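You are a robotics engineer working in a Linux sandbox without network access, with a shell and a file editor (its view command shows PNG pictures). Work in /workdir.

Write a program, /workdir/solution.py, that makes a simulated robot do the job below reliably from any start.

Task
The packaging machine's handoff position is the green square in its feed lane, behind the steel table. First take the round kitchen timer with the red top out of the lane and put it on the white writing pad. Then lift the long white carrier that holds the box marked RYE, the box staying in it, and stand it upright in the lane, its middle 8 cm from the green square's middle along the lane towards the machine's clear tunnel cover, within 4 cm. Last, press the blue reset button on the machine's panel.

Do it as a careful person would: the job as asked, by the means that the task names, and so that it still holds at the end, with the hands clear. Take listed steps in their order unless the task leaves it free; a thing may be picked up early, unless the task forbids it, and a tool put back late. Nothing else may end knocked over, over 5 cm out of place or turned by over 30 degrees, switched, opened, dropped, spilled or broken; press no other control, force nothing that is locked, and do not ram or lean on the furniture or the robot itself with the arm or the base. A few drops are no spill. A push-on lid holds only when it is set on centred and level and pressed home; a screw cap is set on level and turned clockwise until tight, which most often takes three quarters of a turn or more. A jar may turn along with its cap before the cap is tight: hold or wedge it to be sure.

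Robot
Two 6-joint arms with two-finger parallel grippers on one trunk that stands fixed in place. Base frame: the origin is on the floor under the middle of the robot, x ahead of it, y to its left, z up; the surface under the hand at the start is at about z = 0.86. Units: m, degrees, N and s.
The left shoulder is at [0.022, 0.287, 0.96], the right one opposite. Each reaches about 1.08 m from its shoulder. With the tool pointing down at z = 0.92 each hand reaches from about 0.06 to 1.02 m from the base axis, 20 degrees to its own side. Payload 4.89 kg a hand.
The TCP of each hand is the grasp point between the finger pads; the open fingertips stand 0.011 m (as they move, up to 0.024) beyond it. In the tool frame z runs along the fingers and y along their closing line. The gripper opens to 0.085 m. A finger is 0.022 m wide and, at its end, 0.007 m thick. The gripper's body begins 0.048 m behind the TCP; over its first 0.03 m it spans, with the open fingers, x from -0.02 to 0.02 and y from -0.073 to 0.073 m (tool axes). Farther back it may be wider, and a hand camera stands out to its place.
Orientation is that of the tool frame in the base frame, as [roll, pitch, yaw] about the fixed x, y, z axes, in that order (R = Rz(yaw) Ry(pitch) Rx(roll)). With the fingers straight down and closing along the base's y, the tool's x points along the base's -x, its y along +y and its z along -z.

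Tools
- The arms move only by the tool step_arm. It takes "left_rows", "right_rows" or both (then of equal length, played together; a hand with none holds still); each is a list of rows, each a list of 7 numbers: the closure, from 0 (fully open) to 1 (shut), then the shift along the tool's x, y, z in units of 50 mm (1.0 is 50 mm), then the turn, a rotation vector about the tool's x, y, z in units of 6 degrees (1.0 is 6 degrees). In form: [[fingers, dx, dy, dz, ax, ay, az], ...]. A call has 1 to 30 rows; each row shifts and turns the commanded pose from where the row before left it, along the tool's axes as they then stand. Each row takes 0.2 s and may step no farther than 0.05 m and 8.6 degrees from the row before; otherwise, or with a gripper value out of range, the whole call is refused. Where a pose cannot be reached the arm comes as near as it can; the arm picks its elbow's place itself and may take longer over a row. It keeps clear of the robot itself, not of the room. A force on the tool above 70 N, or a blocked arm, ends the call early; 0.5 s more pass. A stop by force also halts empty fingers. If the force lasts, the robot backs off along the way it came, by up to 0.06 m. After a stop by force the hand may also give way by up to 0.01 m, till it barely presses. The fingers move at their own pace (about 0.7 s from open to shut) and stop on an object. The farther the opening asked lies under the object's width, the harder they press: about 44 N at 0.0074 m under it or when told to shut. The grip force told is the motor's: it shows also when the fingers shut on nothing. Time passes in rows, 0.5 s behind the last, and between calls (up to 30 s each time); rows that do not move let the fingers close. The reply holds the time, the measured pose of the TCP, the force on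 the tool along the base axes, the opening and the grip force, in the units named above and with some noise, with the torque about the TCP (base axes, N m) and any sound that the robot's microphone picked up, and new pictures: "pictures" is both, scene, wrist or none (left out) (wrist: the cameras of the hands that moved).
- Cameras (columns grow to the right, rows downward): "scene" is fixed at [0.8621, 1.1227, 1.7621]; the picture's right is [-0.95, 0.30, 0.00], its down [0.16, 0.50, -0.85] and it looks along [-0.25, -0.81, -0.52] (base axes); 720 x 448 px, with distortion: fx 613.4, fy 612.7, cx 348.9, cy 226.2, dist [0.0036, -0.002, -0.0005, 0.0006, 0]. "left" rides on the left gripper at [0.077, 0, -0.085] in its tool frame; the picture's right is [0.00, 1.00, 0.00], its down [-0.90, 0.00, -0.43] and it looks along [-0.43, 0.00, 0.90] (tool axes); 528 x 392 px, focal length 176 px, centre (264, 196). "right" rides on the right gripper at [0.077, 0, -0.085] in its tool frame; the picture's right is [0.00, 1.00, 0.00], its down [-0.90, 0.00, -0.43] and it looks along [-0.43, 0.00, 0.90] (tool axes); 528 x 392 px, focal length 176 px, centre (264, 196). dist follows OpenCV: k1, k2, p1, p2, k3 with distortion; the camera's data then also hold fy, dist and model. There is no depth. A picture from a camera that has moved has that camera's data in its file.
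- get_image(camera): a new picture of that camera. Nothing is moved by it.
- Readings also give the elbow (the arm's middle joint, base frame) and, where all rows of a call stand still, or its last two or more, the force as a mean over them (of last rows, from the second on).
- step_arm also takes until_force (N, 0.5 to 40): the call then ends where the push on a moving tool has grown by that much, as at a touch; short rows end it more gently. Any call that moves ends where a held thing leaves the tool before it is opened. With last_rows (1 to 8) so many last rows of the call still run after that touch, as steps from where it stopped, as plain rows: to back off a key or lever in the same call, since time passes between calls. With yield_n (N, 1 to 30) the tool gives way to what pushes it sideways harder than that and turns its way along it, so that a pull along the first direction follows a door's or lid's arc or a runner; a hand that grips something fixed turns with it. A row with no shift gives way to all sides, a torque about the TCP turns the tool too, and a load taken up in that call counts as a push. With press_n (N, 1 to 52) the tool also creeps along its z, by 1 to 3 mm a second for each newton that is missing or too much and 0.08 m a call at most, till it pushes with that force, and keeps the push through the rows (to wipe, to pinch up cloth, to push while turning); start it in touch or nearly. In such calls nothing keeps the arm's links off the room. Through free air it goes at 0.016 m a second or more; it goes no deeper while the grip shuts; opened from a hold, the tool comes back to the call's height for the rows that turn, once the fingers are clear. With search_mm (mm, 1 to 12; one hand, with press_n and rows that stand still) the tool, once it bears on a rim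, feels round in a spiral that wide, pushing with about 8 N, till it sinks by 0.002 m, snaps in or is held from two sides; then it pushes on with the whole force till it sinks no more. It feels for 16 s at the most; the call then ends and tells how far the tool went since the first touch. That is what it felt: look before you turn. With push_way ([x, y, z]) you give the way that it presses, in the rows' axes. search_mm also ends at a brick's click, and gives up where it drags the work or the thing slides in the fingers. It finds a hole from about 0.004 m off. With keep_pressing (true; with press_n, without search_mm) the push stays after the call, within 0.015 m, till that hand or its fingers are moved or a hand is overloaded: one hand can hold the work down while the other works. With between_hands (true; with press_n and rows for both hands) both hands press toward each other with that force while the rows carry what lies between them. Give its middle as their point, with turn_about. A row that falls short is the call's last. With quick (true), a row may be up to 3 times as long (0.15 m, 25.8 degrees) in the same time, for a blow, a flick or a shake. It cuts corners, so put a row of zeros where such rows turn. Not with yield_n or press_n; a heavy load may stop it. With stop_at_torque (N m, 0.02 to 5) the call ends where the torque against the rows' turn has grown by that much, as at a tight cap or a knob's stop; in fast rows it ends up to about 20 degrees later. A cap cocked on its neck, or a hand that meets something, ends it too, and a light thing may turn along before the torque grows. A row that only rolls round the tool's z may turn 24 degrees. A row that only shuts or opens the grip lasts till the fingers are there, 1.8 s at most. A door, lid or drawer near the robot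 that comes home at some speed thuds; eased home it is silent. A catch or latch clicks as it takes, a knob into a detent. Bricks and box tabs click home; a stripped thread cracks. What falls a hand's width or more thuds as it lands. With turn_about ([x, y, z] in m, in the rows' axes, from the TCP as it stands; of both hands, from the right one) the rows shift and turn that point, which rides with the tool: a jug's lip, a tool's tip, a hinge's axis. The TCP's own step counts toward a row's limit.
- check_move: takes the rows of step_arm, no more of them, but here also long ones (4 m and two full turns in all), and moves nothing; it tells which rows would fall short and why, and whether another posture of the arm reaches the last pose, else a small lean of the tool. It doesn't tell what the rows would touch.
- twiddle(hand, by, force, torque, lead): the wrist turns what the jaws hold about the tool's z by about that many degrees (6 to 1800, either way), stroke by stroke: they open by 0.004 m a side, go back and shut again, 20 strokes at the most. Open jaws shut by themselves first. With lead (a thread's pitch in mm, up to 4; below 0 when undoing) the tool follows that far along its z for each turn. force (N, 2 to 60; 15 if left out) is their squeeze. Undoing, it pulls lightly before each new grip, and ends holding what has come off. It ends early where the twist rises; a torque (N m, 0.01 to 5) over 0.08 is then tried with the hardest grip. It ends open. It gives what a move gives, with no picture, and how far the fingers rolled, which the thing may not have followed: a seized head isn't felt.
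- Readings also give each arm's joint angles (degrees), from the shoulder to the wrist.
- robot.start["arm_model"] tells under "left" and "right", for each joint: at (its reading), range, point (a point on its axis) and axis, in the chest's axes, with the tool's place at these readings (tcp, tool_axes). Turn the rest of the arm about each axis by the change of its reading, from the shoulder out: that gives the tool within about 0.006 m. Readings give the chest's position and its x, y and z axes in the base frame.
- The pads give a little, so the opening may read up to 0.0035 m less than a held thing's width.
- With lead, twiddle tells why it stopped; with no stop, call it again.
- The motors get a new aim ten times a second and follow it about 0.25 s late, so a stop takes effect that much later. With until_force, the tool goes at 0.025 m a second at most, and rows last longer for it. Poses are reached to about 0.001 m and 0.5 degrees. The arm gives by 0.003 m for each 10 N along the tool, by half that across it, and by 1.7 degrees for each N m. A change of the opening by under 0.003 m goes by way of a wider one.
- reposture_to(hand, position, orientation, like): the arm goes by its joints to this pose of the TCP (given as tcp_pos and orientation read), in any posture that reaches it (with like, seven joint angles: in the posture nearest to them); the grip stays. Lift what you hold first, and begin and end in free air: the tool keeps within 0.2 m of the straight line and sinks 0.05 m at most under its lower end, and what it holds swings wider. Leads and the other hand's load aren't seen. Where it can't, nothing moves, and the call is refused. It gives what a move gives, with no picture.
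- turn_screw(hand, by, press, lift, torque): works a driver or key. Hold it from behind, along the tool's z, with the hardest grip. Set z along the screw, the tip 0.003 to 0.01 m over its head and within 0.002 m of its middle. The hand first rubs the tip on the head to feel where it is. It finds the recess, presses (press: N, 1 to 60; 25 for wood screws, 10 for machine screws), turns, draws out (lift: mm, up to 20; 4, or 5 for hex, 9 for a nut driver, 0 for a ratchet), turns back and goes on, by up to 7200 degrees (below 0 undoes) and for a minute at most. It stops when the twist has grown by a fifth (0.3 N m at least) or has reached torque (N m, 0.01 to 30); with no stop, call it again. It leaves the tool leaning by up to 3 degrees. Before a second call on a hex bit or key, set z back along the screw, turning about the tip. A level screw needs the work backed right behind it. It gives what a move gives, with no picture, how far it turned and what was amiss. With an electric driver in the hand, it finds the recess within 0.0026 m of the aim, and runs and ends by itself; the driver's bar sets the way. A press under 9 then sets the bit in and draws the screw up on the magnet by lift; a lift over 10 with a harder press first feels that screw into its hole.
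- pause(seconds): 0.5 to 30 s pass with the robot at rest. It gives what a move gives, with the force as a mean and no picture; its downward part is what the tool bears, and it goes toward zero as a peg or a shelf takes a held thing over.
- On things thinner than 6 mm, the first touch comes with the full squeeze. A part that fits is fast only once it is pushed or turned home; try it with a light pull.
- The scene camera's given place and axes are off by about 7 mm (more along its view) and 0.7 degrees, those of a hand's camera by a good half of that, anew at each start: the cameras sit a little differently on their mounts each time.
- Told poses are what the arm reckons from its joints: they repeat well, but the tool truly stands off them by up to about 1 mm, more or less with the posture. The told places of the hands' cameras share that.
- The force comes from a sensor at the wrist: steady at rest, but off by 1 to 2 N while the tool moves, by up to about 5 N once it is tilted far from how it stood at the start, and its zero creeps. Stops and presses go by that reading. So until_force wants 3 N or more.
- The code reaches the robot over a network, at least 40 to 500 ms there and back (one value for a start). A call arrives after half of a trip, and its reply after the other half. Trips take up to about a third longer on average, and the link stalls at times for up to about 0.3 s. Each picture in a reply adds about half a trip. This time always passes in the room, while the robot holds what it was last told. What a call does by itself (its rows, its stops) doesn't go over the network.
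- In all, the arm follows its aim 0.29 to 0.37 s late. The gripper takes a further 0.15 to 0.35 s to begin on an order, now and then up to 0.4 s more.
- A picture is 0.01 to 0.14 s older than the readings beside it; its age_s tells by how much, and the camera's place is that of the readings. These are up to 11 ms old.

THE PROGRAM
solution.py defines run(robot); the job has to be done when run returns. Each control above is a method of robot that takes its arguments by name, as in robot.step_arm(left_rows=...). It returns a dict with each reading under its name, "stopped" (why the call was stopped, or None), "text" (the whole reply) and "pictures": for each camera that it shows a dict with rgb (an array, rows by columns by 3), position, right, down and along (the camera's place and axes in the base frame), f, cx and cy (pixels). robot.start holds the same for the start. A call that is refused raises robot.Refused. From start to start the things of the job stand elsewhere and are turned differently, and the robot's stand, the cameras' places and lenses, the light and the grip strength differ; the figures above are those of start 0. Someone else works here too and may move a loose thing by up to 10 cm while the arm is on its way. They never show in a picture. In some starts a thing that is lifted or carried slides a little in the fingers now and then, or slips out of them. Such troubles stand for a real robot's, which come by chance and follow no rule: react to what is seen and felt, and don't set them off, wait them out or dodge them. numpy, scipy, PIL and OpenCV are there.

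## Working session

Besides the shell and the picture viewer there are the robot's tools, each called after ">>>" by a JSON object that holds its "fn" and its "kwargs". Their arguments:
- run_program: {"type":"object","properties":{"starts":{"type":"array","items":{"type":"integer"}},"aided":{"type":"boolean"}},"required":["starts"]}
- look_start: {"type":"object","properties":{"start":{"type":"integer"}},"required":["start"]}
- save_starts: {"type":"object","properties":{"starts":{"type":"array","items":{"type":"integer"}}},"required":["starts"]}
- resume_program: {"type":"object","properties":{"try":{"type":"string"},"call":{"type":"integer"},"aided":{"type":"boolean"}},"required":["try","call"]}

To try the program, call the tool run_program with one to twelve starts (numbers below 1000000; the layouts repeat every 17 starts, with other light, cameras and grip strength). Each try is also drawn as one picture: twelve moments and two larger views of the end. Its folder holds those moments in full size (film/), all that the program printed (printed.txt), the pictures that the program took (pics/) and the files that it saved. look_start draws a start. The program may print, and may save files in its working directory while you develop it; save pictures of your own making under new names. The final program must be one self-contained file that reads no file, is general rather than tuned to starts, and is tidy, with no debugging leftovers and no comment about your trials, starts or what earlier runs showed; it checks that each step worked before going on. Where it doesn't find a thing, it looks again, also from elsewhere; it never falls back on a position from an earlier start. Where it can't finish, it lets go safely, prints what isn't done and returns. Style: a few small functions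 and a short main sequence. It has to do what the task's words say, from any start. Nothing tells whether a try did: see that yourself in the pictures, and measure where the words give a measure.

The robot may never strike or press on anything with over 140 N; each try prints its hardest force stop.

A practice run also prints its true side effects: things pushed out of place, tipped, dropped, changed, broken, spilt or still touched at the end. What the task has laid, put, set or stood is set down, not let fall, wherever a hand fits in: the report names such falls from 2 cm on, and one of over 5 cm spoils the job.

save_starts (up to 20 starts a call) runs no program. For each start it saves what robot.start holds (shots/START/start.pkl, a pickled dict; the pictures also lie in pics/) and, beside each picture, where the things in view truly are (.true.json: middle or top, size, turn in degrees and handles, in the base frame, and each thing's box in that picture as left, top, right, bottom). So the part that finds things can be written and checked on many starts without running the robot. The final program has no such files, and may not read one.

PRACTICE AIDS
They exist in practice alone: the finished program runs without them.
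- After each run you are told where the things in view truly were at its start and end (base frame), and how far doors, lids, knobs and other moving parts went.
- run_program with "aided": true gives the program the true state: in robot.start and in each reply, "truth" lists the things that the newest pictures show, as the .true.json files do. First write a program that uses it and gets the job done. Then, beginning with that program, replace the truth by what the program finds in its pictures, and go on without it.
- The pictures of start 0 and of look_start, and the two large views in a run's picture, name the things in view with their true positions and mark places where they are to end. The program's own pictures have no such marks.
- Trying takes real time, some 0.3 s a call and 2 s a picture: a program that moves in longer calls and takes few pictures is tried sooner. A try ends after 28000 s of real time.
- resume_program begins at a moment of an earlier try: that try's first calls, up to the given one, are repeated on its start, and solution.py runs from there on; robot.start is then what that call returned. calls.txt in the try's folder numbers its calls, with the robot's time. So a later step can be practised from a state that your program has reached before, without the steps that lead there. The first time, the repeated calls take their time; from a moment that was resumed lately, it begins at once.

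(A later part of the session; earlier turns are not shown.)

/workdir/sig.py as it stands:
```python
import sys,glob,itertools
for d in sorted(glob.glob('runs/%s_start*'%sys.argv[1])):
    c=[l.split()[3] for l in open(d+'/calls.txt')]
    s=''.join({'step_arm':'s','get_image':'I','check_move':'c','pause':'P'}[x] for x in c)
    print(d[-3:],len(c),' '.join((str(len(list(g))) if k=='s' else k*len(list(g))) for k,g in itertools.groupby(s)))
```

>>> {"fn": "run_program", "kwargs": {"starts": [300,301,302,303,304,305,306,307,308,309]}}

```text
start 300: the program ran to its end; ended at 125 s after 70 calls; force stops 0; side effects: none; picture: runs/032_start300/film.png
truly, at the start (base frame, m): kitchen timer middle [0.904, -0.392, 0.917], turned 17.0 degrees; writing pad middle [0.341, 0.008, 0.864], turned -11.0 degrees; walled loaf carrier middle [0.545, -0.288, 0.929], turned 0.0 degrees; packaging machine handoff position top [0.88, -0.32, 0.9], turned -90.0 degrees; packaging machine reset button middle [1.054, -0.08, 1.04], slid to -0.0 (shut 0.0, open 0.004); small rye bread box middle [0.55, -0.287, 0.92], turned -90.0 degrees; small white bread box middle [0.62, 0.073, 0.915], turned -92.0 degrees; bread block middle [0.6, -0.65, 0.919]; dial middle [0.904, -0.392, 0.948], turned to 0.0 degrees (shut 0.0, open 355.0)
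truly, at the end (base frame, m): kitchen timer middle [0.339, 0.008, 0.885], turned 81.0 degrees; writing pad middle [0.341, 0.008, 0.864], turned -11.0 degrees; walled loaf carrier middle [0.877, -0.242, 0.969], turned 0.0 degrees; packaging machine reset button middle [1.054, -0.08, 1.04], slid to -0.0 (shut 0.0, open 0.004); bread block middle [0.6, -0.65, 0.919]; tunnel guard lid middle [0.753, 0.5, 1.039], turned to -0.0 degrees (shut 0.0, open 195.0)
truly, parts that move: packaging machine reset button slides from 0 (shut) to 4 (open) mm: -0 at the start, -0 to 3.4 on the way, -0 at the end; dial turns from 0 (shut) to 355 (open) degrees: 0 at the start, 0 to 0.2 on the way, 0.2 at the end; tunnel guard lid turns from 0 (shut) to 195 (open) degrees: -0 at the start, -0 to -0 on the way, -0 at the end; tool drawer slides from 0 (shut) to 360 (open) mm: 0 at the start, 0 to 0 on the way, 0 at the end; packaging machine emergency stop slides from 0 (shut) to 8 (open) mm: 0 at the start, 0 to 0 on the way, 0 at the end; feed pusher slides from 0 (shut) to 1280 (open) mm: 0 at the start, 0 to 0 on the way, 0 at the end; packaging machine start button slides from 0 (shut) to 4 (open) mm: -0 at the start, -0 to -0 on the way, -0 at the end; packaging machine stop button slides from 0 (shut) to 4 (open) mm: -0 at the start, -0 to -0 on the way, -0 at the end

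start 301: the program ran to its end; ended at 131 s after 70 calls; force stops 0; side effects: none; picture: runs/032_start301/film.png
truly, at the start (base frame, m): kitchen timer middle [0.827, -0.402, 0.917], turned -40.0 degrees; writing pad middle [0.301, 0.16, 0.864], turned -145.0 degrees; walled loaf carrier middle [0.589, -0.251, 0.929], turned 0.0 degrees; packaging machine handoff position top [0.88, -0.32, 0.9], turned -90.0 degrees; packaging machine reset button middle [1.054, -0.08, 1.04], slid to -0.0 (shut 0.0, open 0.004); small white bread box middle [0.664, 0.11, 0.915], turned -92.0 degrees; small rye bread box middle [0.594, -0.25, 0.92], turned -90.0 degrees; bread block middle [0.6, -0.65, 0.919]; dial middle [0.827, -0.402, 0.948], turned to 0.0 degrees (shut 0.0, open 355.0)
truly, at the end (base frame, m): kitchen timer middle [0.302, 0.161, 0.885], turned 36.0 degrees; writing pad middle [0.301, 0.16, 0.864], turned -145.0 degrees; walled loaf carrier middle [0.877, -0.241, 0.969], turned 0.0 degrees; packaging machine reset button middle [1.054, -0.08, 1.04], slid to -0.0 (shut 0.0, open 0.004); bread block middle [0.6, -0.65, 0.919]; tunnel guard lid middle [0.753, 0.5, 1.039], turned to -0.0 degrees (shut 0.0, open 195.0)
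truly, parts that move: packaging machine reset button slides from 0 (shut) to 4 (open) mm: -0 at the start, -0 to 3.4 on the way, -0 at the end; dial turns from 0 (shut) to 355 (open) degrees: 0 at the start, 0 to 0.1 on the way, 0.1 at the end; tunnel guard lid turns from 0 (shut) to 195 (open) degrees: -0 at the start, -0 to -0 on the way, -0 at the end; packaging machine emergency stop slides from 0 (shut) to 8 (open) mm: 0 at the start, 0 to 0 on the way, 0 at the end; feed pusher slides from 0 (shut) to 1280 (open) mm: 0 at the start, 0 to 0 on the way, 0 at the end; packaging machine start button slides from 0 (shut) to 4 (open) mm: -0 at the start, -0 to -0 on the way, -0 at the end; packaging machine stop button slides from 0 (shut) to 4 (open) mm: -0 at the start, -0 to -0 on the way, -0 at the end; counter clear button slides from 0 (shut) to 4 (open) mm: -0 at the start, -0 to -0 on the way, -0 at the end

start 302: the program ran to its end; ended at 136 s after 83 calls; force stops 0; side effects: none; picture: runs/032_start302/film.png
truly, at the start (base frame, m): kitchen timer middle [0.912, -0.311, 0.917], turned 22.0 degrees; writing pad middle [0.322, 0.043, 0.864], turned 40.0 degrees; walled loaf carrier middle [0.545, -0.146, 0.929], turned 0.0 degrees; packaging machine handoff position top [0.88, -0.27, 0.9], turned -90.0 degrees; packaging machine reset button middle [1.054, -0.03, 1.04], slid to -0.0 (shut 0.0, open 0.004); small white bread box middle [0.62, 0.216, 0.915], turned -92.0 degrees; bread block middle [0.6, -0.6, 0.919]; small rye bread box middle [0.55, -0.144, 0.92], turned -90.0 degrees
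truly, at the end (base frame, m): kitchen timer middle [0.323, 0.044, 0.885], turned 49.0 degrees; writing pad middle [0.322, 0.043, 0.864], turned 40.0 degrees; walled loaf carrier middle [0.877, -0.19, 0.969], turned 0.0 degrees; packaging machine reset button middle [1.054, -0.03, 1.04], slid to -0.0 (shut 0.0, open 0.004); bread block middle [0.6, -0.6, 0.919]; tunnel guard lid middle [0.753, 0.55, 1.039], turned to -0.0 degrees (shut 0.0, open 195.0)
truly, parts that move: packaging machine reset button slides from 0 (shut) to 4 (open) mm: -0 at the start, -0 to 3.5 on the way, -0 at the end; tunnel guard lid turns from 0 (shut) to 195 (open) degrees: -0 at the start, -0 to -0 on the way, -0 at the end; tool drawer slides from 0 (shut) to 360 (open) mm: 0 at the start, 0 to 0 on the way, 0 at the end; dial turns from 0 (shut) to 355 (open) degrees: 0 at the start, 0 to 0.5 on the way, 0.4 at the end; packaging machine emergency stop slides from 0 (shut) to 8 (open) mm: 0 at the start, 0 to 0 on the way, 0 at the end; feed pusher slides from 0 (shut) to 1280 (open) mm: 0 at the start, 0 to 0 on the way, 0 at the end; packaging machine start button slides from 0 (shut) to 4 (open) mm: -0 at the start, -0 to -0 on the way, -0 at the end; packaging machine stop button slides from 0 (shut) to 4 (open) mm: -0 at the start, -0 to -0 on the way, -0 at the end

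start 303: the program ran to its end; ended at 124 s after 70 calls; force stops 0; side effects: none; picture: runs/032_start303/film.png
truly, at the start (base frame, m): kitchen timer middle [0.917, -0.27, 0.917], turned -70.0 degrees; writing pad middle [0.318, 0.069, 0.864], turned -114.0 degrees; walled loaf carrier middle [0.545, -0.151, 0.929], turned 0.0 degrees; packaging machine handoff position top [0.88, -0.27, 0.9], turned -90.0 degrees; small white bread box middle [0.62, 0.21, 0.915], turned -92.0 degrees; small rye bread box middle [0.55, -0.15, 0.92], turned -90.0 degrees; tunnel guard lid middle [0.753, 0.55, 1.039], turned to -0.0 degrees (shut 0.0, open 195.0)
truly, at the end (base frame, m): kitchen timer middle [0.318, 0.068, 0.885], turned -44.0 degrees; writing pad middle [0.318, 0.069, 0.864], turned -114.0 degrees; walled loaf carrier middle [0.879, -0.19, 0.969], turned 0.0 degrees; packaging machine handoff position top [0.88, -0.27, 0.9], turned -90.0 degrees; packaging machine reset button middle [1.054, -0.03, 1.04], slid to -0.0 (shut 0.0, open 0.004); bread block middle [0.6, -0.6, 0.919]; tunnel guard lid middle [0.753, 0.55, 1.039], turned to -0.0 degrees (shut 0.0, open 195.0)
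truly, parts that move: tunnel guard lid turns from 0 (shut) to 195 (open) degrees: -0 at the start, -0 to -0 on the way, -0 at the end; dial turns from 0 (shut) to 355 (open) degrees: 0 at the start, 0 to 0 on the way, -0 at the end; packaging machine emergency stop slides from 0 (shut) to 8 (open) mm: 0 at the start, 0 to 0 on the way, 0 at the end; feed pusher slides from 0 (shut) to 1280 (open) mm: 0 at the start, 0 to 0 on the way, 0 at the end; packaging machine start button slides from 0 (shut) to 4 (open) mm: -0 at the start, -0 to -0 on the way, -0 at the end; packaging machine stop button slides from 0 (shut) to 4 (open) mm: -0 at the start, -0 to -0 on the way, -0 at the end; counter clear button slides from 0 (shut) to 4 (open) mm: -0 at the start, -0 to -0 on the way, -0 at the end; heater switch turns from -35 (shut) to 35 (open) degrees: 35 at the start, 35 to 35 on the way, 35 at the end

start 304: the program ran to its end; ended at 123 s after 70 calls; force stops 0; side effects: none; picture: runs/032_start304/film.png
truly, at the start (base frame, m): kitchen timer middle [0.83, -0.201, 0.917], turned 153.0 degrees; writing pad middle [0.334, 0.164, 0.864], turned -5.0 degrees; walled loaf carrier middle [0.51, -0.202, 0.929], turned 0.0 degrees; packaging machine handoff position top [0.88, -0.27, 0.9], turned -90.0 degrees; packaging machine reset button middle [1.054, -0.03, 1.04], slid to -0.0 (shut 0.0, open 0.004); small rye bread box middle [0.515, -0.2, 0.92], turned -90.0 degrees; dial middle [0.83, -0.201, 0.948], turned to 0.0 degrees (shut 0.0, open 355.0); small white bread box middle [0.585, 0.16, 0.915], turned -92.0 degrees; bread block middle [0.6, -0.6, 0.919]
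truly, at the end (base frame, m): kitchen timer middle [0.335, 0.163, 0.885], turned 178.0 degrees; writing pad middle [0.334, 0.164, 0.864], turned -5.0 degrees; walled loaf carrier middle [0.88, -0.192, 0.969], turned 0.0 degrees; packaging machine reset button middle [1.054, -0.03, 1.04], slid to -0.0 (shut 0.0, open 0.004); bread block middle [0.6, -0.6, 0.919]
truly, parts that move: packaging machine reset button slides from 0 (shut) to 4 (open) mm: -0 at the start, -0 to 3.4 on the way, -0 at the end; dial turns from 0 (shut) to 355 (open) degrees: 0 at the start, 0 to 3.3 on the way, 1 at the end; tunnel guard lid turns from 0 (shut) to 195 (open) degrees: -0 at the start, -0 to -0 on the way, -0 at the end; packaging machine emergency stop slides from 0 (shut) to 8 (open) mm: 0 at the start, 0 to 0 on the way, 0 at the end; feed pusher slides from 0 (shut) to 1280 (open) mm: 0 at the start, 0 to 0 on the way, 0 at the end; packaging machine start button slides from 0 (shut) to 4 (open) mm: -0 at the start, -0 to -0 on the way, -0 at the end; packaging machine stop button slides from 0 (shut) to 4 (open) mm: -0 at the start, -0 to -0 on the way, -0 at the end; counter clear button slides from 0 (shut) to 4 (open) mm: -0 at the start, -0 to -0 on the way, -0 at the end

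start 305: the program ran to its end; ended at 122 s after 71 calls; force stops 0; side effects: none; picture: runs/032_start305/film.png
truly, at the start (base frame, m): kitchen timer middle [0.903, -0.188, 0.917], turned -9.0 degrees; writing pad middle [0.39, 0.214, 0.864], turned 3.0 degrees; walled loaf carrier middle [0.491, -0.151, 0.929], turned 0.0 degrees; packaging machine handoff position top [0.88, -0.22, 0.9], turned -90.0 degrees; packaging machine reset button middle [1.054, 0.02, 1.04], slid to -0.0 (shut 0.0, open 0.004); small rye bread box middle [0.496, -0.15, 0.92], turned -90.0 degrees; bread block middle [0.6, -0.55, 0.919]; small white bread box middle [0.566, 0.21, 0.915], turned -92.0 degrees; feed pusher middle [0.913, -0.379, 0.949], slid to 0.0 (shut 0.0, open 1.28); dial middle [0.903, -0.188, 0.948], turned to 0.0 degrees (shut 0.0, open 355.0); ink pad middle [0.82, -0.535, 0.868], turned -90.0 degrees
truly, at the end (base frame, m): kitchen timer middle [0.387, 0.215, 0.885], turned 15.0 degrees; writing pad middle [0.39, 0.214, 0.864], turned 3.0 degrees; walled loaf carrier middle [0.879, -0.139, 0.969], turned 0.0 degrees; packaging machine reset button middle [1.054, 0.02, 1.04], slid to -0.0 (shut 0.0, open 0.004); bread block middle [0.6, -0.55, 0.919]; tunnel guard lid middle [0.753, 0.6, 1.039], turned to -0.0 degrees (shut 0.0, open 195.0)
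truly, parts that move: packaging machine reset button slides from 0 (shut) to 4 (open) mm: -0 at the start, -0 to 3.3 on the way, -0 at the end; feed pusher slides from 0 (shut) to 1280 (open) mm: 0 at the start, 0 to 0 on the way, 0 at the end; dial turns from 0 (shut) to 355 (open) degrees: 0 at the start, 0 to 0.1 on the way, 0 at the end; tunnel guard lid turns from 0 (shut) to 195 (open) degrees: -0 at the start, -0 to -0 on the way, -0 at the end; tool drawer slides from 0 (shut) to 360 (open) mm: 0 at the start, 0 to 0 on the way, 0 at the end; packaging machine emergency stop slides from 0 (shut) to 8 (open) mm: 0 at the start, 0 to 0 on the way, 0 at the end; packaging machine start button slides from 0 (shut) to 4 (open) mm: -0 at the start, -0 to -0 on the way, -0 at the end; packaging machine stop button slides from 0 (shut) to 4 (open) mm: -0 at the start, -0 to -0 on the way, -0 at the end

start 306: the program ran to its end; ended at 131 s after 70 calls; force stops 0; side effects: none; picture: runs/032_start306/film.png
truly, at the start (base frame, m): kitchen timer middle [0.909, -0.264, 0.917], turned -173.0 degrees; writing pad middle [0.28, 0.215, 0.864], turned 8.0 degrees; walled loaf carrier middle [0.462, -0.151, 0.929], turned 0.0 degrees; packaging machine handoff position top [0.88, -0.22, 0.9], turned -90.0 degrees; packaging machine reset button middle [1.054, 0.02, 1.04], slid to -0.0 (shut 0.0, open 0.004); small rye bread box middle [0.467, -0.15, 0.92], turned -90.0 degrees; small white bread box middle [0.537, 0.21, 0.915], turned -92.0 degrees; bread block middle [0.6, -0.55, 0.919]
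truly, at the end (base frame, m): kitchen timer middle [0.279, 0.214, 0.885], turned -140.0 degrees; writing pad middle [0.28, 0.215, 0.864], turned 8.0 degrees; walled loaf carrier middle [0.879, -0.142, 0.969], turned 0.0 degrees; packaging machine reset button middle [1.054, 0.02, 1.04], slid to -0.0 (shut 0.0, open 0.004); bread block middle [0.6, -0.55, 0.919]; tunnel guard lid middle [0.753, 0.6, 1.039], turned to -0.0 degrees (shut 0.0, open 195.0)
truly, parts that move: packaging machine reset button slides from 0 (shut) to 4 (open) mm: -0 at the start, -0 to 3.5 on the way, -0 at the end; tunnel guard lid turns from 0 (shut) to 195 (open) degrees: -0 at the start, -0 to -0 on the way, -0 at the end; dial turns from 0 (shut) to 355 (open) degrees: 0 at the start, 0 to 0.2 on the way, 0.2 at the end; packaging machine emergency stop slides from 0 (shut) to 8 (open) mm: 0 at the start, 0 to 0 on the way, 0 at the end; feed pusher slides from 0 (shut) to 1280 (open) mm: 0 at the start, 0 to 0 on the way, 0 at the end; packaging machine start button slides from 0 (shut) to 4 (open) mm: -0 at the start, -0 to -0 on the way, -0 at the end; packaging machine stop button slides from 0 (shut) to 4 (open) mm: -0 at the start, -0 to -0 on the way, -0 at the end; counter clear button slides from 0 (shut) to 4 (open) mm: -0 at the start, -0 to -0 on the way, -0 at the end

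start 307: the program ran to its end; ended at 122 s after 70 calls; force stops 0; side effects: none; picture: runs/032_start307/film.png
truly, at the start (base frame, m): kitchen timer middle [0.915, -0.294, 0.917], turned -124.0 degrees; writing pad middle [0.303, 0.149, 0.864], turned 149.0 degrees; walled loaf carrier middle [0.545, -0.117, 0.929], turned 0.0 degrees; packaging machine handoff position top [0.88, -0.27, 0.9], turned -90.0 degrees; packaging machine reset button middle [1.054, -0.03, 1.04], slid to -0.0 (shut 0.0, open 0.004); small rye bread box middle [0.55, -0.115, 0.92], turned -90.0 degrees; small white bread box middle [0.62, 0.245, 0.915], turned -92.0 degrees
truly, at the end (base frame, m): kitchen timer middle [0.302, 0.149, 0.885], turned -96.0 degrees; writing pad middle [0.303, 0.149, 0.864], turned 149.0 degrees; walled loaf carrier middle [0.879, -0.188, 0.969], turned 0.0 degrees; packaging machine reset button middle [1.054, -0.03, 1.04], slid to -0.0 (shut 0.0, open 0.004); bread block middle [0.6, -0.6, 0.919]; tunnel guard lid middle [0.753, 0.55, 1.039], turned to -0.0 degrees (shut 0.0, open 195.0)
truly, parts that move: packaging machine reset button slides from 0 (shut) to 4 (open) mm: -0 at the start, -0 to 3.4 on the way, -0 at the end; tunnel guard lid turns from 0 (shut) to 195 (open) degrees: -0 at the start, -0 to -0 on the way, -0 at the end; tool drawer slides from 0 (shut) to 360 (open) mm: 0 at the start, 0 to 0 on the way, 0 at the end; dial turns from 0 (shut) to 355 (open) degrees: 0 at the start, 0 to 0 on the way, 0 at the end; packaging machine emergency stop slides from 0 (shut) to 8 (open) mm: 0 at the start, 0 to 0 on the way, 0 at the end; feed pusher slides from 0 (shut) to 1280 (open) mm: 0 at the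 start, 0 to 0 on the way, 0 at the end; packaging machine start button slides from 0 (shut) to 4 (open) mm: -0 at the start, -0 to -0 on the way, -0 at the end; packaging machine stop button slides from 0 (shut) to 4 (open) mm: -0 at the start, -0 to -0 on the way, -0 at the end

start 308: the program ran to its end; ended at 165 s after 99 calls; force stops 0; side effects: none; picture: runs/032_start308/film.png
truly, at the start (base frame, m): kitchen timer middle [0.911, -0.39, 0.917], turned -118.0 degrees; writing pad middle [0.296, -0.054, 0.864], turned 102.0 degrees; walled loaf carrier middle [0.612, -0.251, 0.929], turned 0.0 degrees; packaging machine handoff position top [0.88, -0.32, 0.9], turned -90.0 degrees; packaging machine reset button middle [1.054, -0.08, 1.04], slid to -0.0 (shut 0.0, open 0.004); small rye bread box middle [0.617, -0.25, 0.92], turned -90.0 degrees
truly, at the end (base frame, m): kitchen timer middle [0.293, -0.054, 0.885], turned -60.0 degrees; writing pad middle [0.296, -0.054, 0.864], turned 102.0 degrees; walled loaf carrier middle [0.876, -0.242, 0.969], turned 0.0 degrees; packaging machine reset button middle [1.054, -0.08, 1.04], slid to -0.0 (shut 0.0, open 0.004); bread block middle [0.6, -0.65, 0.919]; tunnel guard lid middle [0.753, 0.5, 1.039], turned to -0.0 degrees (shut 0.0, open 195.0)
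truly, parts that move: packaging machine reset button slides from 0 (shut) to 4 (open) mm: -0 at the start, -0 to 3.5 on the way, -0 at the end; tunnel guard lid turns from 0 (shut) to 195 (open) degrees: -0 at the start, -0 to -0 on the way, -0 at the end; tool drawer slides from 0 (shut) to 360 (open) mm: 0 at the start, 0 to 0 on the way, 0 at the end; dial turns from 0 (shut) to 355 (open) degrees: 0 at the start, 0 to 6.3 on the way, 1 at the end; feed pusher slides from 0 (shut) to 1280 (open) mm: 0 at the start, 0 to 0 on the way, 0 at the end; packaging machine emergency stop slides from 0 (shut) to 8 (open) mm: 0 at the start, 0 to 0 on the way, 0 at the end; packaging machine start button slides from 0 (shut) to 4 (open) mm: -0 at the start, -0 to -0 on the way, -0 at the end; packaging machine stop button slides from 0 (shut) to 4 (open) mm: -0 at the start, -0 to -0 on the way, -0 at the end

start 309: the program ran to its end; ended at 141 s after 75 calls; force stops 0; side effects: none; picture: runs/032_start309/film.png
truly, at the start (base frame, m): kitchen timer middle [0.909, -0.341, 0.917], turned 132.0 degrees; writing pad middle [0.322, -0.007, 0.864], turned -113.0 degrees; walled loaf carrier middle [0.545, -0.314, 0.929], turned 0.0 degrees; packaging machine handoff position top [0.88, -0.27, 0.9], turned -90.0 degrees; packaging machine reset button middle [1.054, -0.03, 1.04], slid to -0.0 (shut 0.0, open 0.004); small rye bread box middle [0.55, -0.313, 0.92], turned -90.0 degrees; small white bread box middle [0.62, 0.047, 0.915], turned -92.0 degrees; bread block middle [0.6, -0.6, 0.919]
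truly, at the end (base frame, m): kitchen timer middle [0.321, -0.008, 0.885], turned -166.0 degrees; writing pad middle [0.322, -0.007, 0.864], turned -113.0 degrees; walled loaf carrier middle [0.879, -0.19, 0.969], turned 0.0 degrees; packaging machine reset button middle [1.054, -0.03, 1.04], slid to -0.0 (shut 0.0, open 0.004); bread block middle [0.6, -0.6, 0.919]; tunnel guard lid middle [0.753, 0.55, 1.039], turned to -0.0 degrees (shut 0.0, open 195.0)
truly, parts that move: packaging machine reset button slides from 0 (shut) to 4 (open) mm: -0 at the start, -0 to 3.4 on the way, -0 at the end; tunnel guard lid turns from 0 (shut) to 195 (open) degrees: -0 at the start, -0 to -0 on the way, -0 at the end; dial turns from 0 (shut) to 355 (open) degrees: 0 at the start, 0 to 0 on the way, 0 at the end; packaging machine emergency stop slides from 0 (shut) to 8 (open) mm: 0 at the start, 0 to 0 on the way, 0 at the end; feed pusher slides from 0 (shut) to 1280 (open) mm: 0 at the start, 0 to 0 on the way, 0 at the end; packaging machine start button slides from 0 (shut) to 4 (open) mm: -0 at the start, -0 to -0 on the way, -0 at the end; packaging machine stop button slides from 0 (shut) to 4 (open) mm: -0 at the start, -0 to -0 on the way, -0 at the end; counter clear button slides from 0 (shut) to 4 (open) mm: -0 at the start, -0 to -0 on the way, -0 at the end
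```

```bash
cd /workdir && cmp solution.py sol_032.py && echo same && python3 sig.py 032
```

```text
same
300 70 1 I 1 II 1 II 1 I 1 I 1 I 1 I c 2 I 7 I c 7 I 1 I 2 II 13 II 3 I 1 I 6
301 70 1 I 1 II 1 II 1 I 1 I 1 I 1 I c 2 I 7 I c 7 I 1 I 2 II 13 II 3 I 1 I 6
302 83 1 I 1 II 1 II 1 I 1 I 1 I 1 I c 2 I 3 I 1 I 1 I c 2 I 7 I c 8 I 1 I 2 II 13 II 3 I 1 I 6
303 70 1 I 1 II 1 II 1 I 1 I 1 I 1 I c 2 I 7 I c 7 I 1 I 2 II 13 II 3 I 1 I 6
304 70 1 I 1 II 1 II 1 I 1 I 1 I 1 I c 2 I 7 I c 7 I 1 I 2 II 13 II 3 I 1 I 6
305 71 1 I 1 II 1 II 1 I 1 I 1 I 1 I c 2 I 7 I c 8 I 1 I 2 II 13 II 3 I 1 I 6
306 70 1 I 1 II 1 II 1 I 1 I 1 I 1 I c 2 I 7 I c 7 I 1 I 2 II 13 II 3 I 1 I 6
307 70 1 I 1 II 1 II 1 I 1 I 1 I 1 I c 2 I 7 I c 7 I 1 I 2 II 13 II 3 I 1 I 6
308 99 1 I 1 II 1 II 1 I 1 I 1 I 1 I c 2 I 7 I c 8 I 1 I 2 II 11 II 11 II 15 II 3 I 1 I 6
309 75 1 I 1 II 1 II 1 I 1 I 1 I 1 I c 2 I 7 I c 8 I 1 I 2 II 17 II 3 I 1 I 6
```

>>> {"fn": "run_program", "kwargs": {"starts": [310,311,312,313,314,315,316,317,318,319]}}

```text
start 310: the program ran to its end; ended at 175 s after 101 calls; force stops 0; side effects: none; picture: runs/033_start310/film.png
truly, at the start (base frame, m): kitchen timer middle [0.885, -0.289, 0.917], turned -48.0 degrees; writing pad middle [0.421, 0.165, 0.864], turned 31.0 degrees; walled loaf carrier middle [0.545, -0.272, 0.929], turned 0.0 degrees; packaging machine handoff position top [0.88, -0.27, 0.9], turned -90.0 degrees; packaging machine reset button middle [1.054, -0.03, 1.04], slid to -0.0 (shut 0.0, open 0.004); small rye bread box middle [0.55, -0.27, 0.92], turned -90.0 degrees; small white bread box middle [0.62, 0.09, 0.915], turned -92.0 degrees
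truly, at the end (base frame, m): kitchen timer middle [0.419, 0.162, 0.885], turned -5.0 degrees; writing pad middle [0.421, 0.165, 0.864], turned 31.0 degrees; walled loaf carrier middle [0.873, -0.19, 0.969], turned 0.0 degrees; packaging machine reset button middle [1.054, -0.03, 1.04], slid to -0.0 (shut 0.0, open 0.004); bread block middle [0.6, -0.6, 0.919]; tunnel guard lid middle [0.753, 0.55, 1.039], turned to -0.0 degrees (shut 0.0, open 195.0)
truly, parts that move: packaging machine reset button slides from 0 (shut) to 4 (open) mm: -0 at the start, -0 to 3.5 on the way, -0 at the end; tunnel guard lid turns from 0 (shut) to 195 (open) degrees: -0 at the start, -0 to -0 on the way, -0 at the end; dial turns from 0 (shut) to 355 (open) degrees: 0 at the start, 0 to 0.5 on the way, 0.5 at the end; packaging machine emergency stop slides from 0 (shut) to 8 (open) mm: 0 at the start, 0 to 0 on the way, 0 at the end; feed pusher slides from 0 (shut) to 1280 (open) mm: 0 at the start, 0 to 0 on the way, 0 at the end; packaging machine start button slides from 0 (shut) to 4 (open) mm: -0 at the start, -0 to -0 on the way, -0 at the end; packaging machine stop button slides from 0 (shut) to 4 (open) mm: -0 at the start, -0 to -0 on the way, -0 at the end; counter clear button slides from 0 (shut) to 4 (open) mm: -0 at the start, -0 to -0 on the way, -0 at the end

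start 311: the program ran to its end; ended at 198 s after 108 calls; force stops 0; side effects: none; picture: runs/033_start311/film.png
truly, at the start (base frame, m): kitchen timer middle [0.917, -0.248, 0.917], turned -19.0 degrees; writing pad middle [0.445, 0.08, 0.864], turned 8.0 degrees; walled loaf carrier middle [0.545, -0.242, 0.929], turned 0.0 degrees; packaging machine handoff position top [0.88, -0.22, 0.9], turned -90.0 degrees; packaging machine reset button middle [1.054, 0.02, 1.04], slid to -0.0 (shut 0.0, open 0.004); small rye bread box middle [0.55, -0.241, 0.92], turned -90.0 degrees; small white bread box middle [0.62, 0.119, 0.915], turned -92.0 degrees; bread block middle [0.6, -0.55, 0.919]
truly, at the end (base frame, m): kitchen timer middle [0.445, 0.079, 0.885], turned 64.0 degrees; writing pad middle [0.445, 0.08, 0.864], turned 8.0 degrees; walled loaf carrier middle [0.879, -0.144, 0.969], turned 0.0 degrees; packaging machine reset button middle [1.054, 0.02, 1.04], slid to -0.0 (shut 0.0, open 0.004); bread block middle [0.6, -0.55, 0.919]
truly, parts that move: packaging machine reset button slides from 0 (shut) to 4 (open) mm: -0 at the start, -0 to 3.5 on the way, -0 at the end; tunnel guard lid turns from 0 (shut) to 195 (open) degrees: -0 at the start, -0 to -0 on the way, -0 at the end; dial turns from 0 (shut) to 355 (open) degrees: 0 at the start, 0 to 0 on the way, 0 at the end; packaging machine emergency stop slides from 0 (shut) to 8 (open) mm: 0 at the start, 0 to 0 on the way, 0 at the end; feed pusher slides from 0 (shut) to 1280 (open) mm: 0 at the start, 0 to 0 on the way, 0 at the end; packaging machine start button slides from 0 (shut) to 4 (open) mm: -0 at the start, -0 to -0 on the way, -0 at the end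; packaging machine stop button slides from 0 (shut) to 4 (open) mm: -0 at the start, -0 to -0 on the way, -0 at the end; counter clear button slides from 0 (shut) to 4 (open) mm: -0 at the start, -0 to -0 on the way, -0 at the end

start 312: the program ran to its end; ended at 125 s after 73 calls; force stops 0; side effects: none; picture: runs/033_start312/film.png
truly, at the start (base frame, m): kitchen timer middle [0.873, -0.218, 0.917], turned 16.0 degrees; writing pad middle [0.454, 0.077, 0.864], turned 8.0 degrees; walled loaf carrier middle [0.545, -0.255, 0.929], turned 0.0 degrees; packaging machine handoff position top [0.88, -0.27, 0.9], turned -90.0 degrees; packaging machine reset button middle [1.054, -0.03, 1.04], slid to -0.0 (shut 0.0, open 0.004); small rye bread box middle [0.55, -0.254, 0.92], turned -90.0 degrees; small white bread box middle [0.62, 0.106, 0.915], turned -92.0 degrees; bread block middle [0.6, -0.6, 0.919]
truly, at the end (base frame, m): kitchen timer middle [0.451, 0.075, 0.885], turned 34.0 degrees; writing pad middle [0.454, 0.077, 0.864], turned 8.0 degrees; walled loaf carrier middle [0.877, -0.188, 0.969], turned 0.0 degrees; packaging machine handoff position top [0.88, -0.27, 0.9], turned -90.0 degrees; packaging machine reset button middle [1.054, -0.03, 1.04], slid to -0.0 (shut 0.0, open 0.004); bread block middle [0.6, -0.6, 0.919]; tunnel guard lid middle [0.753, 0.55, 1.039], turned to -0.0 degrees (shut 0.0, open 195.0)
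truly, parts that move: packaging machine reset button slides from 0 (shut) to 4 (open) mm: -0 at the start, -0 to 3.6 on the way, -0 at the end; tunnel guard lid turns from 0 (shut) to 195 (open) degrees: -0 at the start, -0 to -0 on the way, -0 at the end; dial turns from 0 (shut) to 355 (open) degrees: 0 at the start, 0 to 0.3 on the way, 0.3 at the end; packaging machine emergency stop slides from 0 (shut) to 8 (open) mm: 0 at the start, 0 to 0 on the way, 0 at the end; feed pusher slides from 0 (shut) to 1280 (open) mm: 0 at the start, 0 to 0 on the way, 0 at the end; packaging machine start button slides from 0 (shut) to 4 (open) mm: -0 at the start, -0 to -0 on the way, -0 at the end; packaging machine stop button slides from 0 (shut) to 4 (open) mm: -0 at the start, -0 to -0 on the way, -0 at the end; counter clear button slides from 0 (shut) to 4 (open) mm: -0 at the start, -0 to -0 on the way, -0 at the end

start 313: the program ran to its end; ended at 142 s after 70 calls; force stops 0; side effects: none; picture: runs/033_start313/film.png
truly, at the start (base frame, m): kitchen timer middle [0.847, -0.27, 0.917], turned -120.0 degrees; writing pad middle [0.356, 0.125, 0.864], turned -98.0 degrees; walled loaf carrier middle [0.545, -0.184, 0.929], turned 0.0 degrees; packaging machine handoff position top [0.88, -0.22, 0.9], turned -90.0 degrees; small rye bread box middle [0.55, -0.182, 0.92], turned -90.0 degrees; small white bread box middle [0.62, 0.178, 0.915], turned -92.0 degrees; bread block middle [0.6, -0.55, 0.919]; dial middle [0.847, -0.27, 0.948], turned to 0.0 degrees (shut 0.0, open 355.0)
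truly, at the end (base frame, m): kitchen timer middle [0.358, 0.127, 0.885], turned -92.0 degrees; writing pad middle [0.356, 0.125, 0.864], turned -98.0 degrees; walled loaf carrier middle [0.878, -0.141, 0.969], turned 0.0 degrees; packaging machine handoff position top [0.88, -0.22, 0.9], turned -90.0 degrees; packaging machine reset button middle [1.054, 0.02, 1.04], slid to -0.0 (shut 0.0, open 0.004); bread block middle [0.6, -0.55, 0.919]; tunnel guard lid middle [0.753, 0.6, 1.039], turned to -0.0 degrees (shut 0.0, open 195.0)
truly, parts that move: dial turns from 0 (shut) to 355 (open) degrees: 0 at the start, 0 to 0 on the way, -0 at the end; tunnel guard lid turns from 0 (shut) to 195 (open) degrees: -0 at the start, -0 to -0 on the way, -0 at the end; tool drawer slides from 0 (shut) to 360 (open) mm: 0 at the start, 0 to 0 on the way, 0 at the end; packaging machine emergency stop slides from 0 (shut) to 8 (open) mm: 0 at the start, 0 to 0 on the way, 0 at the end; packaging machine start button slides from 0 (shut) to 4 (open) mm: -0 at the start, -0 to -0 on the way, -0 at the end; feed pusher slides from 0 (shut) to 1280 (open) mm: 0 at the start, 0 to 0 on the way, 0 at the end; packaging machine stop button slides from 0 (shut) to 4 (open) mm: -0 at the start, -0 to -0 on the way, -0 at the end; counter clear button slides from 0 (shut) to 4 (open) mm: -0 at the start, -0 to -0 on the way, -0 at the end

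start 314: the program ran to its end; ended at 150 s after 71 calls; force stops 0; side effects: none; picture: runs/033_start314/film.png
truly, at the start (base frame, m): kitchen timer middle [0.864, -0.125, 0.917], turned -47.0 degrees; writing pad middle [0.367, 0.227, 0.864], turned -53.0 degrees; walled loaf carrier middle [0.631, -0.001, 0.929], turned 0.0 degrees; packaging machine reset button middle [1.054, 0.17, 1.04], slid to -0.0 (shut 0.0, open 0.004); small white bread box middle [0.706, 0.36, 0.915], turned -92.0 degrees; bread block middle [0.6, -0.4, 0.919]; small rye bread box middle [0.636, 0.0, 0.92], turned -90.0 degrees; pen middle [0.63, -0.71, 0.865], turned -6.0 degrees
truly, at the end (base frame, m): kitchen timer middle [0.366, 0.225, 0.885], turned -24.0 degrees; writing pad middle [0.367, 0.227, 0.864], turned -53.0 degrees; walled loaf carrier middle [0.879, 0.007, 0.969], turned 0.0 degrees; packaging machine handoff position top [0.88, -0.07, 0.9], turned -90.0 degrees; packaging machine reset button middle [1.054, 0.17, 1.04], slid to -0.0 (shut 0.0, open 0.004); bread block middle [0.6, -0.4, 0.919]; tunnel guard lid middle [0.753, 0.75, 1.039], turned to -0.0 degrees (shut 0.0, open 195.0); pen middle [0.63, -0.71, 0.865], turned -6.0 degrees; small white bread box middle [0.706, 0.36, 0.915], turned -92.0 degrees
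truly, parts that move: packaging machine reset button slides from 0 (shut) to 4 (open) mm: -0 at the start, -0 to 3.4 on the way, -0 at the end; tunnel guard lid turns from 0 (shut) to 195 (open) degrees: -0 at the start, -0 to -0 on the way, -0 at the end; tool drawer slides from 0 (shut) to 360 (open) mm: 0 at the start, 0 to 0 on the way, 0 at the end; dial turns from 0 (shut) to 355 (open) degrees: 0 at the start, 0 to 0 on the way, -0 at the end; feed pusher slides from 0 (shut) to 1280 (open) mm: 0 at the start, 0 to 0 on the way, 0 at the end; packaging machine emergency stop slides from 0 (shut) to 8 (open) mm: 0 at the start, 0 to 0 on the way, 0 at the end; packaging machine start button slides from 0 (shut) to 4 (open) mm: -0 at the start, -0 to -0 on the way, -0 at the end; packaging machine stop button slides from 0 (shut) to 4 (open) mm: -0 at the start, -0 to -0 on the way, -0 at the end

start 315: the program ran to its end; ended at 213 s after 101 calls; force stops 0; side effects: none; picture: runs/033_start315/film.png
truly, at the start (base frame, m): kitchen timer middle [0.898, -0.376, 0.917], turned -61.0 degrees; writing pad middle [0.33, 0.114, 0.864], turned -164.0 degrees; walled loaf carrier middle [0.456, -0.251, 0.929], turned 0.0 degrees; packaging machine handoff position top [0.88, -0.32, 0.9], turned -90.0 degrees; packaging machine reset button middle [1.054, -0.08, 1.04], slid to -0.0 (shut 0.0, open 0.004); small white bread box middle [0.531, 0.11, 0.915], turned -92.0 degrees; small rye bread box middle [0.461, -0.25, 0.92], turned -90.0 degrees; bread block middle [0.6, -0.65, 0.919]; tunnel guard lid middle [0.753, 0.5, 1.039], turned to -0.0 degrees (shut 0.0, open 195.0)
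truly, at the end (base frame, m): kitchen timer middle [0.331, 0.11, 0.885], turned -35.0 degrees; writing pad middle [0.33, 0.114, 0.864], turned -164.0 degrees; walled loaf carrier middle [0.878, -0.245, 0.969], turned 0.0 degrees; packaging machine reset button middle [1.054, -0.08, 1.04], slid to -0.0 (shut 0.0, open 0.004); bread block middle [0.6, -0.65, 0.919]; tunnel guard lid middle [0.753, 0.5, 1.039], turned to -0.0 degrees (shut 0.0, open 195.0)
truly, parts that move: packaging machine reset button slides from 0 (shut) to 4 (open) mm: -0 at the start, -0 to 3.4 on the way, -0 at the end; tunnel guard lid turns from 0 (shut) to 195 (open) degrees: -0 at the start, -0 to -0 on the way, -0 at the end; dial turns from 0 (shut) to 355 (open) degrees: 0 at the start, 0 to 0.2 on the way, 0 at the end; feed pusher slides from 0 (shut) to 1280 (open) mm: 0 at the start, 0 to 0 on the way, 0 at the end; packaging machine emergency stop slides from 0 (shut) to 8 (open) mm: 0 at the start, 0 to 0 on the way, 0 at the end; packaging machine start button slides from 0 (shut) to 4 (open) mm: -0 at the start, -0 to -0 on the way, -0 at the end; packaging machine stop button slides from 0 (shut) to 4 (open) mm: -0 at the start, -0 to -0 on the way, -0 at the end; counter clear button slides from 0 (shut) to 4 (open) mm: -0 at the start, -0 to -0 on the way, -0 at the end

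start 316: the program ran to its end; ended at 74 s after 47 calls; force stops 0; side effects: kitchen timer tipped; kitchen timer was dropped, not set down; kitchen timer was let fall 7 cm into its place; picture: runs/033_start316/film.png
truly, at the start (base frame, m): kitchen timer middle [0.913, -0.193, 0.917], turned 76.0 degrees; writing pad middle [0.302, -0.094, 0.864], turned 137.0 degrees; walled loaf carrier middle [0.545, -0.252, 0.929], turned 0.0 degrees; packaging machine handoff position top [0.88, -0.27, 0.9], turned -90.0 degrees; packaging machine reset button middle [1.054, -0.03, 1.04], slid to -0.0 (shut 0.0, open 0.004); small rye bread box middle [0.55, -0.251, 0.92], turned -90.0 degrees; small white bread box middle [0.62, 0.109, 0.915], turned -92.0 degrees; bread block middle [0.6, -0.6, 0.919]
truly, at the end (base frame, m): kitchen timer middle [0.923, -0.262, 0.931], turned 10.0 degrees; writing pad middle [0.302, -0.094, 0.864], turned 137.0 degrees; walled loaf carrier middle [0.545, -0.252, 0.929], turned 0.0 degrees; packaging machine handoff position top [0.88, -0.27, 0.9], turned -90.0 degrees; packaging machine reset button middle [1.054, -0.03, 1.04], slid to -0.0 (shut 0.0, open 0.004); bread block middle [0.6, -0.6, 0.919]; tunnel guard lid middle [0.753, 0.55, 1.039], turned to -0.0 degrees (shut 0.0, open 195.0); small rye bread box middle [0.55, -0.251, 0.92], turned -90.0 degrees
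truly, parts that move: packaging machine reset button slides from 0 (shut) to 4 (open) mm: -0 at the start, -0 to -0 on the way, -0 at the end; tunnel guard lid turns from 0 (shut) to 195 (open) degrees: -0 at the start, -0 to -0 on the way, -0 at the end; tool drawer slides from 0 (shut) to 360 (open) mm: 0 at the start, 0 to 0 on the way, 0 at the end; dial turns from 0 (shut) to 355 (open) degrees: 0 at the start, 0 to 0.4 on the way, 0.4 at the end; feed pusher slides from 0 (shut) to 1280 (open) mm: 0 at the start, 0 to 0 on the way, 0 at the end; packaging machine emergency stop slides from 0 (shut) to 8 (open) mm: 0 at the start, 0 to 0 on the way, 0 at the end; packaging machine start button slides from 0 (shut) to 4 (open) mm: -0 at the start, -0 to -0 on the way, -0 at the end; packaging machine stop button slides from 0 (shut) to 4 (open) mm: -0 at the start, -0 to -0 on the way, -0 at the end
Stopped: the timer's place is out of reach. Not done: timer onto the pad, carrier into the lane, reset button.

start 317: the program ran to its end; ended at 237 s after 130 calls; force stops 0; side effects: none; picture: runs/033_start317/film.png
truly, at the start (base frame, m): kitchen timer middle [0.904, -0.392, 0.917], turned 17.0 degrees; writing pad middle [0.341, 0.008, 0.864], turned -11.0 degrees; walled loaf carrier middle [0.545, -0.288, 0.929], turned 0.0 degrees; packaging machine handoff position top [0.88, -0.32, 0.9], turned -90.0 degrees; packaging machine reset button middle [1.054, -0.08, 1.04], slid to -0.0 (shut 0.0, open 0.004); small rye bread box middle [0.55, -0.287, 0.92], turned -90.0 degrees; small white bread box middle [0.62, 0.073, 0.915], turned -92.0 degrees; bread block middle [0.6, -0.65, 0.919]
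truly, at the end (base frame, m): kitchen timer middle [0.339, 0.007, 0.885], turned 131.0 degrees; writing pad middle [0.341, 0.008, 0.864], turned -11.0 degrees; walled loaf carrier middle [0.879, -0.242, 0.969], turned 0.0 degrees; packaging machine reset button middle [1.054, -0.08, 1.04], slid to -0.0 (shut 0.0, open 0.004); bread block middle [0.6, -0.65, 0.919]
truly, parts that move: packaging machine reset button slides from 0 (shut) to 4 (open) mm: -0 at the start, -0 to 3.3 on the way, -0 at the end; tunnel guard lid turns from 0 (shut) to 195 (open) degrees: -0 at the start, -0 to -0 on the way, -0 at the end; tool drawer slides from 0 (shut) to 360 (open) mm: 0 at the start, 0 to 0 on the way, 0 at the end; dial turns from 0 (shut) to 355 (open) degrees: 0 at the start, 0 to 0.4 on the way, 0 at the end; packaging machine emergency stop slides from 0 (shut) to 8 (open) mm: 0 at the start, 0 to 0 on the way, 0 at the end; packaging machine start button slides from 0 (shut) to 4 (open) mm: -0 at the start, -0 to -0 on the way, -0 at the end; feed pusher slides from 0 (shut) to 1280 (open) mm: 0 at the start, 0 to 0 on the way, 0 at the end; packaging machine stop button slides from 0 (shut) to 4 (open) mm: -0 at the start, -0 to -0 on the way, -0 at the end

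start 318: the program ran to its end; ended at 139 s after 83 calls; force stops 0; side effects: none; picture: runs/033_start318/film.png
truly, at the start (base frame, m): kitchen timer middle [0.827, -0.402, 0.917], turned -40.0 degrees; writing pad middle [0.301, 0.16, 0.864], turned -145.0 degrees; walled loaf carrier middle [0.589, -0.252, 0.929], turned 0.0 degrees; packaging machine handoff position top [0.88, -0.32, 0.9], turned -90.0 degrees; packaging machine reset button middle [1.054, -0.08, 1.04], slid to -0.0 (shut 0.0, open 0.004); small rye bread box middle [0.594, -0.25, 0.92], turned -90.0 degrees; dial middle [0.827, -0.402, 0.948], turned to 0.0 degrees (shut 0.0, open 355.0); bread block middle [0.6, -0.65, 0.919]; small white bread box middle [0.664, 0.11, 0.915], turned -92.0 degrees
truly, at the end (base frame, m): kitchen timer middle [0.301, 0.158, 0.885], turned -14.0 degrees; writing pad middle [0.301, 0.16, 0.864], turned -145.0 degrees; walled loaf carrier middle [0.877, -0.242, 0.969], turned 0.0 degrees; packaging machine reset button middle [1.054, -0.08, 1.04], slid to -0.0 (shut 0.0, open 0.004); bread block middle [0.6, -0.65, 0.919]; tunnel guard lid middle [0.753, 0.5, 1.039], turned to -0.0 degrees (shut 0.0, open 195.0)
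truly, parts that move: packaging machine reset button slides from 0 (shut) to 4 (open) mm: -0 at the start, -0 to 3.4 on the way, -0 at the end; dial turns from 0 (shut) to 355 (open) degrees: 0 at the start, 0 to 1.4 on the way, 0.8 at the end; tunnel guard lid turns from 0 (shut) to 195 (open) degrees: -0 at the start, -0 to -0 on the way, -0 at the end; packaging machine emergency stop slides from 0 (shut) to 8 (open) mm: 0 at the start, 0 to 0 on the way, 0 at the end; packaging machine start button slides from 0 (shut) to 4 (open) mm: -0 at the start, -0 to -0 on the way, -0 at the end; feed pusher slides from 0 (shut) to 1280 (open) mm: 0 at the start, 0 to 0 on the way, 0 at the end; packaging machine stop button slides from 0 (shut) to 4 (open) mm: -0 at the start, -0 to -0 on the way, -0 at the end; counter clear button slides from 0 (shut) to 4 (open) mm: -0 at the start, -0 to -0 on the way, -0 at the end

start 319: the program ran to its end; ended at 146 s after 70 calls; force stops 0; side effects: none; picture: runs/033_start319/film.png
truly, at the start (base frame, m): kitchen timer middle [0.912, -0.311, 0.917], turned 22.0 degrees; writing pad middle [0.322, 0.043, 0.864], turned 40.0 degrees; walled loaf carrier middle [0.545, -0.146, 0.929], turned 0.0 degrees; packaging machine handoff position top [0.88, -0.27, 0.9], turned -90.0 degrees; packaging machine reset button middle [1.054, -0.03, 1.04], slid to -0.0 (shut 0.0, open 0.004); small rye bread box middle [0.55, -0.144, 0.92], turned -90.0 degrees
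truly, at the end (base frame, m): kitchen timer middle [0.323, 0.043, 0.885], turned 48.0 degrees; writing pad middle [0.322, 0.043, 0.864], turned 40.0 degrees; walled loaf carrier middle [0.878, -0.192, 0.969], turned 0.0 degrees; packaging machine reset button middle [1.054, -0.03, 1.04], slid to -0.0 (shut 0.0, open 0.004); bread block middle [0.6, -0.6, 0.919]
truly, parts that move: packaging machine reset button slides from 0 (shut) to 4 (open) mm: -0 at the start, -0 to 3.5 on the way, -0 at the end; tunnel guard lid turns from 0 (shut) to 195 (open) degrees: -0 at the start, -0 to -0 on the way, -0 at the end; tool drawer slides from 0 (shut) to 360 (open) mm: 0 at the start, 0 to 0 on the way, 0 at the end; dial turns from 0 (shut) to 355 (open) degrees: 0 at the start, 0 to 0.1 on the way, -0 at the end; packaging machine emergency stop slides from 0 (shut) to 8 (open) mm: 0 at the start, 0 to 0 on the way, 0 at the end; feed pusher slides from 0 (shut) to 1280 (open) mm: 0 at the start, 0 to 0 on the way, 0 at the end; packaging machine start button slides from 0 (shut) to 4 (open) mm: -0 at the start, -0 to -0 on the way, -0 at the end; packaging machine stop button slides from 0 (shut) to 4 (open) mm: -0 at the start, -0 to -0 on the way, -0 at the end
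```

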